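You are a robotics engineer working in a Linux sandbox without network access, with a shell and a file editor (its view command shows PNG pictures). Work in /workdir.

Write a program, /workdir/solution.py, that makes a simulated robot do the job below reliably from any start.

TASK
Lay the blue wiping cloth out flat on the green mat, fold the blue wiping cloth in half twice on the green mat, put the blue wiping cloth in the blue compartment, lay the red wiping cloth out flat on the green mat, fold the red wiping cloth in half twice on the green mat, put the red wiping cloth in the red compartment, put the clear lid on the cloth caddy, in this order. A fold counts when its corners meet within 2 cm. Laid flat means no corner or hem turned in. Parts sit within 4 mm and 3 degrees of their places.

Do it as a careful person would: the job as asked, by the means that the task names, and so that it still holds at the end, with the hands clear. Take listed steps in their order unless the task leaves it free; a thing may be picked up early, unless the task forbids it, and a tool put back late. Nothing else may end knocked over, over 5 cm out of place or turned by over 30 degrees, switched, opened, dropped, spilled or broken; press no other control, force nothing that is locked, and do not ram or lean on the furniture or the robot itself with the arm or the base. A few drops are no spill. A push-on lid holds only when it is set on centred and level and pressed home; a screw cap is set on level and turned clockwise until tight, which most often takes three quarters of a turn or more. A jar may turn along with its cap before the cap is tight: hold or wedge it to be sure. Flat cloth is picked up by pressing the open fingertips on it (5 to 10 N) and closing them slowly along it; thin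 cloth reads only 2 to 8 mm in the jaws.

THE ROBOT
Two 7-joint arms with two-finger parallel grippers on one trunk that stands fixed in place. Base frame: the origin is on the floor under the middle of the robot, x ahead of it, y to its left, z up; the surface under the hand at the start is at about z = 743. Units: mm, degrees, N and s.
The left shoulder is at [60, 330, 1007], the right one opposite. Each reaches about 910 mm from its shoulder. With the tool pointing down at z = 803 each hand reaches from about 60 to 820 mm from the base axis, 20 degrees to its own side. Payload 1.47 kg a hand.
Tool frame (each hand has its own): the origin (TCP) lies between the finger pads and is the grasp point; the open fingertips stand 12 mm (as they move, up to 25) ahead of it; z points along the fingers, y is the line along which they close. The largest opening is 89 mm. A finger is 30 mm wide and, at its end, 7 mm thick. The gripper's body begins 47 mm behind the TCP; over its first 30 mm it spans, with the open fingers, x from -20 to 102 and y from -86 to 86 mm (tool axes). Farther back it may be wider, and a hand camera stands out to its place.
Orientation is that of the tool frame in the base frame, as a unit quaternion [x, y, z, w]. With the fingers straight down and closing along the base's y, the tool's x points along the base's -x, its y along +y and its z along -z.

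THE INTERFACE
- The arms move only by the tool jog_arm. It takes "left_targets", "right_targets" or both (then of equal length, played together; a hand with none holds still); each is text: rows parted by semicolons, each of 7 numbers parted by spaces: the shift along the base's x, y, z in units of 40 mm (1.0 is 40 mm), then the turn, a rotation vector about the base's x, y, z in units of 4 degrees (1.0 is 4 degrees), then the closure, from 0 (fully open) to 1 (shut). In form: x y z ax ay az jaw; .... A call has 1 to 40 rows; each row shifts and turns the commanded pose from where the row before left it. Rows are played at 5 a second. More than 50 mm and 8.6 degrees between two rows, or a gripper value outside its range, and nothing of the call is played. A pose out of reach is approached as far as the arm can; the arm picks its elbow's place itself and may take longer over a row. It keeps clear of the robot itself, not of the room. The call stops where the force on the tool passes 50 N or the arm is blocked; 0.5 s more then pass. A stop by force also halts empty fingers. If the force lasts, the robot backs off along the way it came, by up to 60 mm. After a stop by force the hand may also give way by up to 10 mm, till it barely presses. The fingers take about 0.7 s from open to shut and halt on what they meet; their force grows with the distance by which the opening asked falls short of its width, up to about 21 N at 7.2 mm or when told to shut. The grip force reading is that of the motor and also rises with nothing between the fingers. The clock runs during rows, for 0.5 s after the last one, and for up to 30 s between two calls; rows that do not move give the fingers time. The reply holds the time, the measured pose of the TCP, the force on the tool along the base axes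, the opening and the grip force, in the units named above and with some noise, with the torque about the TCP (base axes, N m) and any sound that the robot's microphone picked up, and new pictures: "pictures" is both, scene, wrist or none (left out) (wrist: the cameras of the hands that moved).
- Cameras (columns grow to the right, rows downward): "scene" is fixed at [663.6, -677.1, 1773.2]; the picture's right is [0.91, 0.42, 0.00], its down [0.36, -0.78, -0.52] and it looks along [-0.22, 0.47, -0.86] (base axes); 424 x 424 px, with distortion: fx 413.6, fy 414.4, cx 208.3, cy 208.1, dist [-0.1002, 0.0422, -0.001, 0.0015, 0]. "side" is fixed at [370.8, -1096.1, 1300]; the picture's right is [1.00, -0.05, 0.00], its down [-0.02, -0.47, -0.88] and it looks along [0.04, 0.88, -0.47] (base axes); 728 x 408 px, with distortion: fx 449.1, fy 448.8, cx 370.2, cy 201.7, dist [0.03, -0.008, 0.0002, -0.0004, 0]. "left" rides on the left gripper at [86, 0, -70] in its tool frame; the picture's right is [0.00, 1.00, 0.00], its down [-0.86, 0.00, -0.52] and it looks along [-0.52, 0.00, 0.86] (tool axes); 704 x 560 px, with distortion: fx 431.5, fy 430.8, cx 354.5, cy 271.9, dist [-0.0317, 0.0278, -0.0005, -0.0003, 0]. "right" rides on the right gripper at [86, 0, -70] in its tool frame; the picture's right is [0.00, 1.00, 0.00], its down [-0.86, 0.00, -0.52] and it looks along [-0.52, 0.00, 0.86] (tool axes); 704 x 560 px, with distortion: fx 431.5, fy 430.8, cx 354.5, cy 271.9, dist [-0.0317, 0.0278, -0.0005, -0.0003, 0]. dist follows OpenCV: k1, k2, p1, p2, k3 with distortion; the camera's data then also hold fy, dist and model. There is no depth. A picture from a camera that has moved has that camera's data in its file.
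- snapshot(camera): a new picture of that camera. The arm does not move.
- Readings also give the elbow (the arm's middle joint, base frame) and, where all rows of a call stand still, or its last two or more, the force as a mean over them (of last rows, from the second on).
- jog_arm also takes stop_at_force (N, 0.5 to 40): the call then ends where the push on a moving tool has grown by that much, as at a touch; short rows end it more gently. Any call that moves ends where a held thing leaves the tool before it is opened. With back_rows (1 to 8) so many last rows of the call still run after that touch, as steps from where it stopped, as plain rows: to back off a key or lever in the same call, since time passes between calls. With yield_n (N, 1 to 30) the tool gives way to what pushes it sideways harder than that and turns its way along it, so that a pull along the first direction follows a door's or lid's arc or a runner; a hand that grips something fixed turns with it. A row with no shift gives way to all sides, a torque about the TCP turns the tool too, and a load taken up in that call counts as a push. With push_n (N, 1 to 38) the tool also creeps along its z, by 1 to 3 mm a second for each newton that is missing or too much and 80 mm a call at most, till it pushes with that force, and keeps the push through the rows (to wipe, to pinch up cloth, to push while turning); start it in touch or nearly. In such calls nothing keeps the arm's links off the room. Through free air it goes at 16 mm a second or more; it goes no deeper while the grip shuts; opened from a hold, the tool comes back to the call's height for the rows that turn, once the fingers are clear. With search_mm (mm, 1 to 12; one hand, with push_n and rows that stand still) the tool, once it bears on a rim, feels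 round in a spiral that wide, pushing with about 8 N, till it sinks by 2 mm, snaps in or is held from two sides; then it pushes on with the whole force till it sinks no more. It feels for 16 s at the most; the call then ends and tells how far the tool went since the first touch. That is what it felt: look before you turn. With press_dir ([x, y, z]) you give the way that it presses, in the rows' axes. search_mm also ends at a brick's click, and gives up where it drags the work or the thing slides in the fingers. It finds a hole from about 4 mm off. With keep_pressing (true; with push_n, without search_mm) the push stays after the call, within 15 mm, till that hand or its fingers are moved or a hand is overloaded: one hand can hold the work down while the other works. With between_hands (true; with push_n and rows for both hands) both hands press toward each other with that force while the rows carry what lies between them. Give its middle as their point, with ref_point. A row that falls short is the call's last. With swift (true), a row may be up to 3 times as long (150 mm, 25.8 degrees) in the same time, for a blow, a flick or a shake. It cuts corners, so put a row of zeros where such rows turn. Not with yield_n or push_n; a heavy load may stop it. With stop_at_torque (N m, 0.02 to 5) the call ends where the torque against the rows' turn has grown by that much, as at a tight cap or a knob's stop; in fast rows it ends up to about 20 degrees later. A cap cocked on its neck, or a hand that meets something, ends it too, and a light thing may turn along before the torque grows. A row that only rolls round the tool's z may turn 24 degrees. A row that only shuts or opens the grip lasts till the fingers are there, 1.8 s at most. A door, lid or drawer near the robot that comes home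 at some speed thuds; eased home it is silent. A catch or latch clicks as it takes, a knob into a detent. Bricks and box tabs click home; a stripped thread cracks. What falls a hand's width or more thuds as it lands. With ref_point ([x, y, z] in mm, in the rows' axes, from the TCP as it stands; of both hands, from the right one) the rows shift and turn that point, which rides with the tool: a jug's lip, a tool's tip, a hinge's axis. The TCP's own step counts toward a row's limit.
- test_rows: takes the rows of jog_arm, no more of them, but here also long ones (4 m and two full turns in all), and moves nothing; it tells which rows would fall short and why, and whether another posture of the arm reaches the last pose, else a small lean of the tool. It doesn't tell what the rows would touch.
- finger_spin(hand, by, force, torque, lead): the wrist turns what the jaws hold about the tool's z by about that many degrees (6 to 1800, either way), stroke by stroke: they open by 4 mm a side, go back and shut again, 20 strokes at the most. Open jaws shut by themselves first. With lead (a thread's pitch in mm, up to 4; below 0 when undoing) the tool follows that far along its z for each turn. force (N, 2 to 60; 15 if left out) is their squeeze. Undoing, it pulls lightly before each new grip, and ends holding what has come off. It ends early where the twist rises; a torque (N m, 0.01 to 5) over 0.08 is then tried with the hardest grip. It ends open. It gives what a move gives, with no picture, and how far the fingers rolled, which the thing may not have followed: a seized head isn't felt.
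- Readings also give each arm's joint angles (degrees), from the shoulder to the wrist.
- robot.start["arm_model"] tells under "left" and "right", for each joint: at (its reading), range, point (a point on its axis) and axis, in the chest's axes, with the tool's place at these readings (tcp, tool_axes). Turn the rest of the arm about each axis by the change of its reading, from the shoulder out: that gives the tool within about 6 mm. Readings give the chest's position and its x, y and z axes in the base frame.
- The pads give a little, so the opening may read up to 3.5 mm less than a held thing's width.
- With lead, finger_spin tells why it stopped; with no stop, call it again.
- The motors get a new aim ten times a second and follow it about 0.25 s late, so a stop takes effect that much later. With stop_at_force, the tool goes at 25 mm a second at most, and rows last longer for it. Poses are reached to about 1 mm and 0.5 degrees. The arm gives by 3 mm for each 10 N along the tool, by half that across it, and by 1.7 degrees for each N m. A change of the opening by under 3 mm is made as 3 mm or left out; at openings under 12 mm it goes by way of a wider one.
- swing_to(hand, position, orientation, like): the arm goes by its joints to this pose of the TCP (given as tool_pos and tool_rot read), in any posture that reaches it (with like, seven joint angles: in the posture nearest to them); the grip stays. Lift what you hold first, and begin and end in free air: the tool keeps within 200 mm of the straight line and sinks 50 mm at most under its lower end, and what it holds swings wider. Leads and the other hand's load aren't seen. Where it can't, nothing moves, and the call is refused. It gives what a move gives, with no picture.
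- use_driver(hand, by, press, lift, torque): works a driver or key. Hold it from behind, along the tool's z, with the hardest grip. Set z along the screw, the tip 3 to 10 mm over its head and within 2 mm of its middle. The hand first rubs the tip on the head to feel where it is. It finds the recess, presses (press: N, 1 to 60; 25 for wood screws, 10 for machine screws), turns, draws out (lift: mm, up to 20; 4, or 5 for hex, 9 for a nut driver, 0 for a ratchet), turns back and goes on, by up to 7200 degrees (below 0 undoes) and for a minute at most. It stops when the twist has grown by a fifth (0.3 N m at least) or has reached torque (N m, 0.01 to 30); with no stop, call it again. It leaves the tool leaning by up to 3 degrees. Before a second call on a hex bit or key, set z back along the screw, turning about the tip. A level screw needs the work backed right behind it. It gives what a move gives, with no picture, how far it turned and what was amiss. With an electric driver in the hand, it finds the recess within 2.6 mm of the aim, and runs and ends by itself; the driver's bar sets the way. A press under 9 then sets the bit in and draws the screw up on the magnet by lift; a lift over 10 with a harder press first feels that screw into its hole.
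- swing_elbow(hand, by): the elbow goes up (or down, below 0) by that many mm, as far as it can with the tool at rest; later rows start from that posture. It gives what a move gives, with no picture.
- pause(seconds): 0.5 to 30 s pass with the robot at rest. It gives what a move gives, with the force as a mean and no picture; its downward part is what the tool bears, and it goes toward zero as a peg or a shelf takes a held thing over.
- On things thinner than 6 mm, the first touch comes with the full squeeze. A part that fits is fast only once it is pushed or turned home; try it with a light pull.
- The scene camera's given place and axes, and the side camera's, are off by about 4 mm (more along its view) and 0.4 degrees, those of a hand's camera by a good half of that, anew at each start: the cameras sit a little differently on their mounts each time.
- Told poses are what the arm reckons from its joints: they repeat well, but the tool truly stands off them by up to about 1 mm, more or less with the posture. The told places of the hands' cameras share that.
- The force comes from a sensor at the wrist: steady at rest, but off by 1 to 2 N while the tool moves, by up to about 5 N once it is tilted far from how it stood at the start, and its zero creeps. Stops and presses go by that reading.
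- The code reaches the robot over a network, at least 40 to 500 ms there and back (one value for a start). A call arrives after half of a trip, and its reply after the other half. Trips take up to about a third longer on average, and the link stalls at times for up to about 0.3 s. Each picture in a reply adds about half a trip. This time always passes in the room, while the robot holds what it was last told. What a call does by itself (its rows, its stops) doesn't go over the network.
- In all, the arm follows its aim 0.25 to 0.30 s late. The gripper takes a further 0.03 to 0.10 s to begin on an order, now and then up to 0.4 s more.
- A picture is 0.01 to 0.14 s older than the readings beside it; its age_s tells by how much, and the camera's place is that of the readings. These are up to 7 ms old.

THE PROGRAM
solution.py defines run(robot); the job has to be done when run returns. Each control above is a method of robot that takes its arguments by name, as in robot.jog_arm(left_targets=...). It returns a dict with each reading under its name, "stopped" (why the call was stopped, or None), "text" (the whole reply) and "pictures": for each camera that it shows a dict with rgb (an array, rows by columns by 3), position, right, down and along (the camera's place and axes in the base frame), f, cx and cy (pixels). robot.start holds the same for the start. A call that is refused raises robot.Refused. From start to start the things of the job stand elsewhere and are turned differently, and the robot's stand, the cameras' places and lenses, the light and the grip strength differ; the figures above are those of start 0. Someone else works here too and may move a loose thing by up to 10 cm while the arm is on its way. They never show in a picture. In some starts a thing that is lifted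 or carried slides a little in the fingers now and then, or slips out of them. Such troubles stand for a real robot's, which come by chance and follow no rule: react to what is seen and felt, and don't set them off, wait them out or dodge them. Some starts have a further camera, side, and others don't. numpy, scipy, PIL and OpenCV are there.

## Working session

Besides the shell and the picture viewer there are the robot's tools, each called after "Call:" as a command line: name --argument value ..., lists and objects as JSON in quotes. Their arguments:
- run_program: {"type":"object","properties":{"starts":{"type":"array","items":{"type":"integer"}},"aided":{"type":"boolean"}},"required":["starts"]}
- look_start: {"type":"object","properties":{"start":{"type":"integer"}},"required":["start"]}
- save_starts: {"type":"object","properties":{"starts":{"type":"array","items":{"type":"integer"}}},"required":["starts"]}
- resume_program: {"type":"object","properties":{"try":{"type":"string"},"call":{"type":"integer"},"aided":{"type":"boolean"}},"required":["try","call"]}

Start 0 reads:
time_s: 0.0
left_tool_pos: [403.5, 226.7, 1037.2]
left_tool_rot: [0.0, 1.0, 0.0, 0.001]
left_contact_force: [0.0, 0.0, 0.0]
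left_torque: [0.0, 0.0, 0.0]
left_grip_width: 88.8
left_grip_force: 0.1
left_joint angles: [81.9, -40.6, -48.3, 126.5, -29.3, 84.0, -135.2]
left_elbow: [75.8, 497.9, 1252.1]
right_tool_pos: [384.5, -75.5, 1083.5]
right_tool_rot: [0.0, 1.0, 0.0, 0.0]
right_contact_force: [0.0, 0.0, 0.0]
right_torque: [0.0, 0.0, 0.0]
right_grip_width: 88.8
right_grip_force: 0.0
right_joint angles: [40.6, -12.8, -2.2, 111.3, -0.5, 81.5, -141.5]
right_elbow: [50.9, -340.1, 1304.1]
chest position: [-0.2, -0.1, 1007.0]
chest axes: [[1.0, -0.0004, 0.0], [0.0004, 1.0, 0.0], [0.0, 0.0, 1.0]]
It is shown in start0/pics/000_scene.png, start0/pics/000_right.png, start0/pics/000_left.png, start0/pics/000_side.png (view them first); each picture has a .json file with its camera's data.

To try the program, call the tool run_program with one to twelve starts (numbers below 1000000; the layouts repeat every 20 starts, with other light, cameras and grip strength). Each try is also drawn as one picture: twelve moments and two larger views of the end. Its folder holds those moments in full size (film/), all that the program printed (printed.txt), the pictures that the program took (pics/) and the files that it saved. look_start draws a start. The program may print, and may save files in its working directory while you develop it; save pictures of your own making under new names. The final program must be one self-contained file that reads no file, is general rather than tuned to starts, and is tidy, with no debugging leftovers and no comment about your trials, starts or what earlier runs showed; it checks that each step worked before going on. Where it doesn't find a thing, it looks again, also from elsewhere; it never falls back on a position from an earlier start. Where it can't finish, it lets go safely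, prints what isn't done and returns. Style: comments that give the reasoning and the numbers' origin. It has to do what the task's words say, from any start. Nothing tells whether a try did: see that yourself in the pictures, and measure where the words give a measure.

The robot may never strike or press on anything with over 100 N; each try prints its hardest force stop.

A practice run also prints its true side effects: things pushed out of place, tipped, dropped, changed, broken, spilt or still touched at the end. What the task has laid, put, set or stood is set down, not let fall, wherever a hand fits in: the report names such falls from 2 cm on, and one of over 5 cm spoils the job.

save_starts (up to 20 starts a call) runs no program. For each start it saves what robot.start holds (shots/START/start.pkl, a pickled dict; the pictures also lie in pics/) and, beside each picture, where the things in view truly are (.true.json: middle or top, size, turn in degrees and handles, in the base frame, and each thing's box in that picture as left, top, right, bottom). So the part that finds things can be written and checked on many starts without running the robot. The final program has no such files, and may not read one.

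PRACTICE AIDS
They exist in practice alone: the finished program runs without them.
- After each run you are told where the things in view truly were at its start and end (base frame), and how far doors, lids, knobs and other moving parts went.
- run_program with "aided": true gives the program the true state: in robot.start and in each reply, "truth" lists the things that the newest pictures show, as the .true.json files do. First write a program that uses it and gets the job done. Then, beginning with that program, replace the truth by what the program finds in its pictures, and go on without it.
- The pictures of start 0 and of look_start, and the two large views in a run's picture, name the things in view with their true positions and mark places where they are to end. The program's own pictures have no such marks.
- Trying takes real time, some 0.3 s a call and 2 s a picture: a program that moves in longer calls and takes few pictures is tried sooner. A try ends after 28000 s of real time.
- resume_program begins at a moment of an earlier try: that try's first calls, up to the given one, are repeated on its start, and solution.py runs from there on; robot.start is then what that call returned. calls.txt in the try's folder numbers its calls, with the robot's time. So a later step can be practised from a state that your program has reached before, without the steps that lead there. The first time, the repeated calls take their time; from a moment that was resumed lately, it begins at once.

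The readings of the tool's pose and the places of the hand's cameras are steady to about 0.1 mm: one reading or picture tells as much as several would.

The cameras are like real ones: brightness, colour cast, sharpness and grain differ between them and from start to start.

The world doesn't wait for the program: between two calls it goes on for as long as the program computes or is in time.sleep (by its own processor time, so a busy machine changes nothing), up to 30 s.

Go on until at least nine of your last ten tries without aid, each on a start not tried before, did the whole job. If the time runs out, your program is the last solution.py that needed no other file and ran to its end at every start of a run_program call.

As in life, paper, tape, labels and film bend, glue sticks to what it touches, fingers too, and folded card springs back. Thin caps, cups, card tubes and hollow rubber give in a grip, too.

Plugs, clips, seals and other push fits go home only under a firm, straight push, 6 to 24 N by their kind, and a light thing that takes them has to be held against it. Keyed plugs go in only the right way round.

```bash
cd /workdir; ls -laR . | head -60; nproc; free -g; python3 -c "import sys, numpy, scipy, cv2, PIL; print(sys.version, numpy.__version__, scipy.__version__, cv2.__version__, PIL.__version__)"; cat start0/pics/*.json
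```

```text
.:
total 16
drwxr-xr-x  4 agent agent 4096 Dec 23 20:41 .
drwxr-xr-x 22 root  root  4096 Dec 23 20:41 ..
drwxr-xr-x  2 agent agent 4096 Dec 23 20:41 pics
drwxr-xr-x  3 agent agent 4096 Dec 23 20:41 start0

./pics:
total 8
drwxr-xr-x 2 agent agent 4096 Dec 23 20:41 .
drwxr-xr-x 4 agent agent 4096 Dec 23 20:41 ..

./start0:
total 12
drwxr-xr-x 3 agent agent 4096 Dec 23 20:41 .
drwxr-xr-x 4 agent agent 4096 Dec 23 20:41 ..
drwxr-xr-x 2 agent agent 4096 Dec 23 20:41 pics

./start0/pics:
total 1552
drwxr-xr-x 2 agent agent   4096 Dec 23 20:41 .
drwxr-xr-x 3 agent agent   4096 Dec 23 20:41 ..
-rw-r--r-- 1 agent agent    275 Jan  1  1970 000_left.json
-rw-r--r-- 1 agent agent 423256 Jan  1  1970 000_left.png
-rw-r--r-- 1 agent agent    270 Jan  1  1970 000_right.json
-rw-r--r-- 1 agent agent 435950 Jan  1  1970 000_right.png
-rw-r--r-- 1 agent agent    272 Jan  1  1970 000_scene.json
-rw-r--r-- 1 agent agent 268498 Jan  1  1970 000_scene.png
-rw-r--r-- 1 agent agent    273 Jan  1  1970 000_side.json
-rw-r--r-- 1 agent agent 430012 Jan  1  1970 000_side.png
2
               total        used        free      shared  buff/cache   available
Mem:               3           0           3           0           0           3
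Swap:              0           0           0
3.13.15 (main, Aug  5 2026, 12:25:43) [GCC 15.3.0] 2.3.5 1.16.1 4.12.0 12.3.0
{"position": [318.3, 226.9, 1107.5], "right": [0.0005, 1.0, -0.0004], "down": [0.8551, -0.0003, 0.5185], "along": [0.5185, -0.0006, -0.8551], "f": 431.5, "cx": 354.5, "cy": 271.9, "fy": 430.8, "dist": [-0.0317, 0.0278, -0.0005, -0.0003, 0], "model": "radial", "age_s": 0.032}{"position": [298.3, -74.9, 1154.1], "right": [0.0, 1.0, -0.001], "down": [0.8555, 0.0004, 0.5177], "along": [0.5177, -0.0008, -0.8555], "f": 431.5, "cx": 354.5, "cy": 271.9, "fy": 430.8, "dist": [-0.0317, 0.0278, -0.0005, -0.0003, 0], "model": "radial", "age_s": 0.037}{"position": [663.6, -677.1, 1773.2], "right": [0.9074, 0.4202, 0.0], "down": [0.36, -0.7775, -0.5156], "along": [-0.2167, 0.4679, -0.8568], "f": 413.6, "cx": 208.3, "cy": 208.1, "fy": 414.4, "dist": [-0.1002, 0.0422, -0.001, 0.0015, 0], "model": "radial", "age_s": 0.052}{"position": [370.8, -1096.1, 1300.0], "right": [0.9989, -0.0464, 0.0], "down": [-0.0217, -0.4672, -0.8839], "along": [0.041, 0.8829, -0.4677], "f": 449.1, "cx": 370.2, "cy": 201.7, "fy": 448.8, "dist": [0.03, -0.008, 0.0002, -0.0004, 0], "model": "radial", "age_s": 0.032}
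```

View /workdir/start0/pics/000_scene.png

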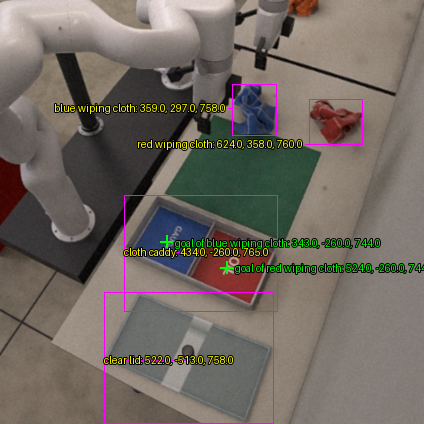

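View /workdir/start0/pics/000_right.png

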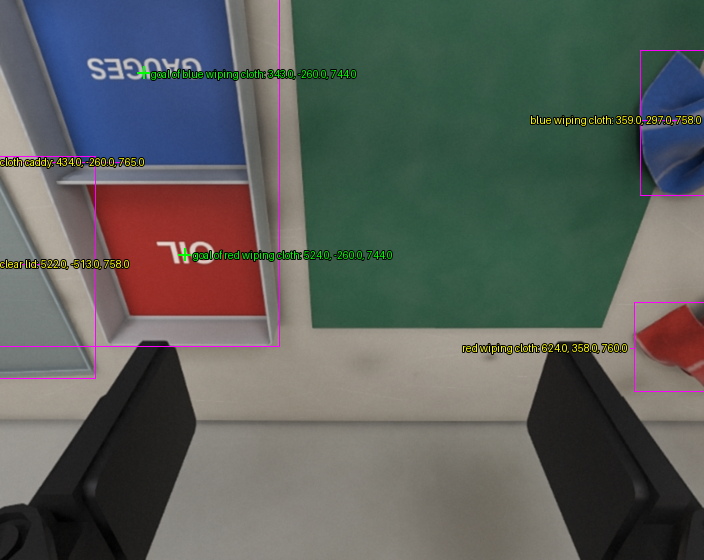

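View /workdir/start0/pics/000_left.png

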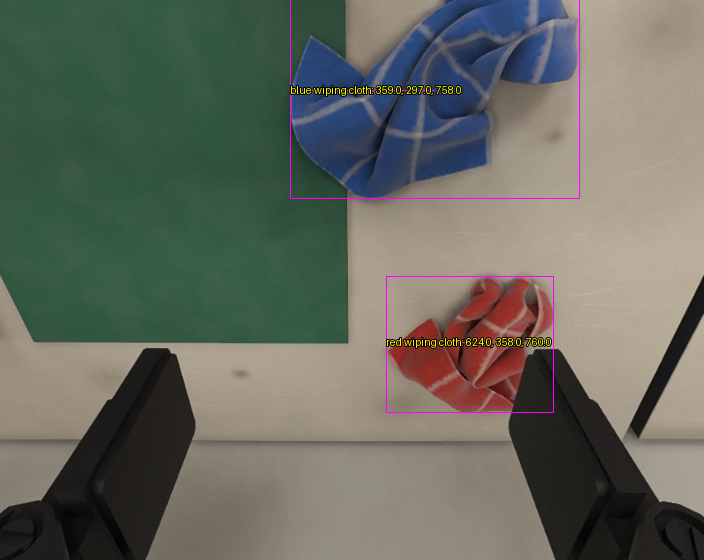

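View /workdir/start0/pics/000_side.png

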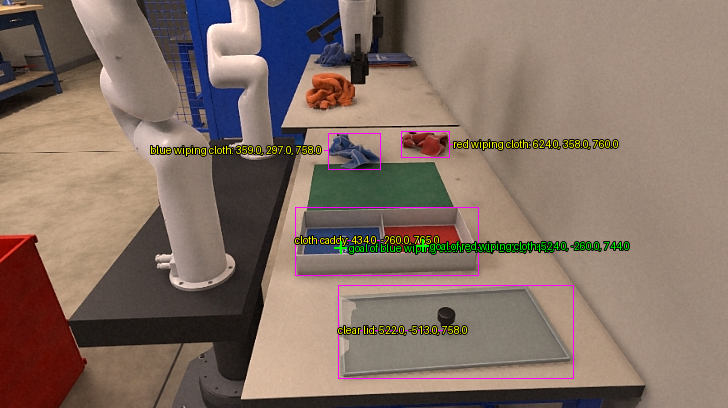

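Call:
save_starts --starts '[0,1,2,3,4,5,6,7,8,9,10,11,12,13,14,15,16,17,18,19]'

```text
shots/0: start.pkl, pics/000_scene.true.json, pics/000_right.true.json, pics/000_left.true.json, pics/000_side.true.json
shots/1: start.pkl, pics/000_scene.true.json, pics/000_right.true.json, pics/000_left.true.json, pics/000_side.true.json
shots/2: start.pkl, pics/000_scene.true.json, pics/000_right.true.json, pics/000_left.true.json, pics/000_side.true.json
shots/3: start.pkl, pics/000_scene.true.json, pics/000_right.true.json, pics/000_left.true.json, pics/000_side.true.json
shots/4: start.pkl, pics/000_scene.true.json, pics/000_right.true.json, pics/000_left.true.json, pics/000_side.true.json
shots/5: start.pkl, pics/000_scene.true.json, pics/000_right.true.json, pics/000_left.true.json, pics/000_side.true.json
shots/6: start.pkl, pics/000_scene.true.json, pics/000_right.true.json, pics/000_left.true.json, pics/000_side.true.json
shots/7: start.pkl, pics/000_scene.true.json, pics/000_right.true.json, pics/000_left.true.json, pics/000_side.true.json
shots/8: start.pkl, pics/000_scene.true.json, pics/000_right.true.json, pics/000_left.true.json, pics/000_side.true.json
shots/9: start.pkl, pics/000_scene.true.json, pics/000_right.true.json, pics/000_left.true.json, pics/000_side.true.json
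shots/10: start.pkl, pics/000_scene.true.json, pics/000_right.true.json, pics/000_left.true.json, pics/000_side.true.json
shots/11: start.pkl, pics/000_scene.true.json, pics/000_right.true.json, pics/000_left.true.json, pics/000_side.true.json
shots/12: start.pkl, pics/000_scene.true.json, pics/000_right.true.json, pics/000_left.true.json, pics/000_side.true.json
shots/13: start.pkl, pics/000_scene.true.json, pics/000_right.true.json, pics/000_left.true.json, pics/000_side.true.json
shots/14: start.pkl, pics/000_scene.true.json, pics/000_right.true.json, pics/000_left.true.json, pics/000_side.true.json
shots/15: start.pkl, pics/000_scene.true.json, pics/000_right.true.json, pics/000_left.true.json, pics/000_side.true.json
shots/16: start.pkl, pics/000_scene.true.json, pics/000_right.true.json, pics/000_left.true.json, pics/000_side.true.json
shots/17: start.pkl, pics/000_scene.true.json, pics/000_right.true.json, pics/000_left.true.json, pics/000_side.true.json
shots/18: start.pkl, pics/000_scene.true.json, pics/000_right.true.json, pics/000_left.true.json, pics/000_side.true.json
shots/19: start.pkl, pics/000_scene.true.json, pics/000_right.true.json, pics/000_left.true.json, pics/000_side.true.json
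```

```bash
cd /workdir; ls shots/0 shots/0/pics shots/1/pics; cat shots/0/pics/000_scene.true.json; echo; python3 -c "
import pickle
d=pickle.load(open('shots/0/start.pkl','rb'))
for k,v in d.items():
    if k=='pictures':
        for c,p in v.items(): print(c,{a:(b if a!='rgb' else b.shape) for a,b in p.items()})
    else: print(k,':',v)
"
```

```text
shots/0:
pics
start.pkl

shots/0/pics:
000_left.json
000_left.png
000_left.true.json
000_right.json
000_right.png
000_right.true.json
000_scene.json
000_scene.png
000_scene.true.json
000_side.json
000_side.png
000_side.true.json

shots/1/pics:
000_left.json
000_left.png
000_left.true.json
000_right.json
000_right.png
000_right.true.json
000_scene.json
000_scene.png
000_scene.true.json
000_side.json
000_side.png
000_side.true.json
{"time_s": 0.0, "things": [{"name": "blue wiping cloth", "centre": [359.0, 297.0, 758.0], "corners": [[330.0, 194.0, 744.0], [455.0, 228.0, 745.0], [356.0, 387.0, 746.0], [318.0, 390.0, 741.0]], "top_z": 799.0, "own_corners": [[318.0, 390.0, 741.0], [330.0, 300.0, 741.0], [330.0, 194.0, 744.0], [427.0, 345.0, 742.0]], "lies_open": 0.29, "box": [232, 84, 276, 135]}, {"name": "green mat", "top": [439.0, 45.0, 743.0], "size": [350.0, 380.0], "yaw": -90.0}, {"name": "blue compartment", "top": [343.0, -260.0, 744.0], "size": [176.0, 176.0], "yaw": -90.0}, {"name": "red wiping cloth", "centre": [624.0, 358.0, 760.0], "corners": [[641.0, 262.0, 743.0], [708.0, 406.0, 759.0], [680.0, 435.0, 741.0], [543.0, 354.0, 753.0]], "top_z": 797.0, "own_corners": [[542.0, 401.0, 756.0], [606.0, 356.0, 743.0], [594.0, 309.0, 741.0], [680.0, 435.0, 741.0]], "lies_open": 0.25, "box": [309, 99, 362, 144]}, {"name": "red compartment", "top": [524.0, -260.0, 744.0], "size": [176.0, 176.0], "yaw": -90.0}, {"name": "clear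 lid", "centre": [522.0, -513.0, 758.0], "size": [184.0, 366.0, 37.0], "yaw": -87.0, "tilt": 0, "foot_top_z": [740.0, 777.0], "box": [104, 292, 273, 423]}, {"name": "cloth caddy", "centre": [434.0, -260.0, 765.0], "size": [184.0, 366.0, 50.0], "yaw": -90.0, "tilt": 0, "foot_top_z": [740.0, 790.0], "box": [124, 195, 277, 311]}]}
stopped : None
text : time_s: 0.0
left_tool_pos: [403.5, 226.7, 1037.2]
left_tool_rot: [0.0, 1.0, 0.0, 0.001]
left_contact_force: [0.0, 0.0, 0.0]
left_torque: [0.0, 0.0, 0.0]
left_grip_width: 88.8
left_grip_force: 0.1
left_joint angles: [81.9, -40.6, -48.3, 126.5, -29.3, 84.0, -135.2]
left_elbow: [75.8, 497.9, 1252.1]
right_tool_pos: [384.5, -75.5, 1083.5]
right_tool_rot: [0.0, 1.0, 0.0, 0.0]
right_contact_force: [0.0, 0.0, 0.0]
right_torque: [0.0, 0.0, 0.0]
right_grip_width: 88.8
right_grip_force: 0.0
right_joint angles: [40.6, -12.8, -2.2, 111.3, -0.5, 81.5, -141.5]
right_elbow: [50.9, -340.1, 1304.1]
chest position: [-0.2, -0.1, 1007.0]
chest axes: [[1.0, -0.0004, 0.0], [0.0004, 1.0, 0.0], [0.0, 0.0, 1.0]]
time_s : 0.0
left_tool_pos : [403.5, 226.7, 1037.2]
left_tool_rot : [0.0, 1.0, 0.0, 0.001]
left_contact_force : [0.0, 0.0, 0.0]
left_torque : [0.0, 0.0, 0.0]
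left_grip_width : 88.8
left_grip_force : 0.1
left_joint angles : [81.9, -40.6, -48.3, 126.5, -29.3, 84.0, -135.2]
left_elbow : [75.8, 497.9, 1252.1]
right_tool_pos : [384.5, -75.5, 1083.5]
right_tool_rot : [0.0, 1.0, 0.0, 0.0]
right_contact_force : [0.0, 0.0, 0.0]
right_torque : [0.0, 0.0, 0.0]
right_grip_width : 88.8
right_grip_force : 0.0
right_joint angles : [40.6, -12.8, -2.2, 111.3, -0.5, 81.5, -141.5]
right_elbow : [50.9, -340.1, 1304.1]
chest position : [-0.2, -0.1, 1007.0]
chest axes : [[1.0, -0.0004, 0.0], [0.0004, 1.0, 0.0], [0.0, 0.0, 1.0]]
scene {'position': array([ 663.6, -677.1, 1773.2]), 'right': array([0.9074, 0.4202, 0.    ]), 'down': array([ 0.36  , -0.7775, -0.5156]), 'along': array([-0.2167,  0.4679, -0.8568]), 'f': 413.6, 'cx': 208.3, 'cy': 208.1, 'fy': 414.4, 'dist': array([-0.1002,  0.0422, -0.001 ,  0.0015,  0.    ]), 'model': 'radial', 'age_s': 0.052, 'rgb': (424, 424, 3)}
right {'position': array([ 298.3,  -74.9, 1154.1]), 'right': array([ 0.   ,  1.   , -0.001]), 'down': array([8.555e-01, 4.000e-04, 5.177e-01]), 'along': array([ 5.177e-01, -8.000e-04, -8.555e-01]), 'f': 431.5, 'cx': 354.5, 'cy': 271.9, 'fy': 430.8, 'dist': array([-0.0317,  0.0278, -0.0005, -0.0003,  0.    ]), 'model': 'radial', 'age_s': 0.037, 'rgb': (560, 704, 3)}
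left {'position': array([ 318.3,  226.9, 1107.5]), 'right': array([ 5.e-04,  1.e+00, -4.e-04]), 'down': array([ 8.551e-01, -3.000e-04,  5.185e-01]), 'along': array([ 5.185e-01, -6.000e-04, -8.551e-01]), 'f': 431.5, 'cx': 354.5, 'cy': 271.9, 'fy': 430.8, 'dist': array([-0.0317,  0.0278, -0.0005, -0.0003,  0.    ]), 'model': 'radial', 'age_s': 0.032, 'rgb': (560, 704, 3)}
side {'position': array([  370.8, -1096.1,  1300. ]), 'right': array([ 0.9989, -0.0464,  0.    ]), 'down': array([-0.0217, -0.4672, -0.8839]), 'along': array([ 0.041 ,  0.8829, -0.4677]), 'f': 449.1, 'cx': 370.2, 'cy': 201.7, 'fy': 448.8, 'dist': array([ 0.03  , -0.008 ,  0.0002, -0.0004,  0.    ]), 'model': 'radial', 'age_s': 0.032, 'rgb': (408, 728, 3)}
arm_model : {'left': {'at': [81.89, -40.63, -48.31, 126.51, -29.33, 84.04, -135.23], 'range': [[-175.0, 175.0], [-116.0, 118.0], [-175.0, 175.0], [-3.0, 181.0], [-175.0, 175.0], [-95.0, 178.0], [-175.0, 175.0]], 'point': [[60.0, 330.0, 0.0], [60.0, 330.0, 0.0], [33.1, 518.9, 222.4], [75.6, 498.2, 245.1], [349.1, 280.2, 276.9], [349.1, 280.2, 276.9], [403.2, 226.7, 180.0]], 'axis': [[0.0, 0.0, -1.0], [0.99, 0.1411, 0.0], [0.0919, -0.6446, -0.7589], [0.5785, 0.6549, -0.4863], [-0.7061, 0.7005, 0.1034], [0.7044, 0.7098, 0.0011], [-0.0011, -0.0005, 1.0]], 'slides': [False, False, False, False, False, False, False], 'tcp': [403.3, 226.8, 30.2], 'tool_axes': [[-1.0, 0.0001, -0.0011], [0.0001, 1.0, 0.0005], [0.0011, 0.0005, -1.0]]}, 'right': {'at': [40.61, -12.8, -2.17, 111.27, -0.49, 81.54, -141.46], 'range': [[-175.0, 175.0], [-116.0, 118.0], [-175.0, 175.0], [-3.0, 181.0], [-175.0, 175.0], [-95.0, 178.0], [-175.0, 175.0]], 'point': [[60.0, -330.0, 0.0], [60.0, -330.0, 0.0], [10.7, -372.3, 285.7], [50.9, -340.5, 297.3], [325.1, -122.7, 323.5], [325.1, -122.7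, 323.5], [384.5, -75.3, 226.5]], 'axis': [[0.0, 0.0, 1.0], [-0.6509, 0.7591, 0.0], [-0.1682, -0.1442, 0.9752], [-0.6224, 0.7826, 0.0084], [0.7734, 0.6166, -0.1474], [-0.6234, 0.7819, 0.0], [-0.0002, -0.0002, -1.0]], 'slides': [False, False, False, False, False, False, False], 'tcp': [384.4, -75.3, 76.7], 'tool_axes': [[-1.0, -0.0005, 0.0002], [-0.0005, 1.0, -0.0002], [-0.0002, -0.0002, -1.0]]}}
```

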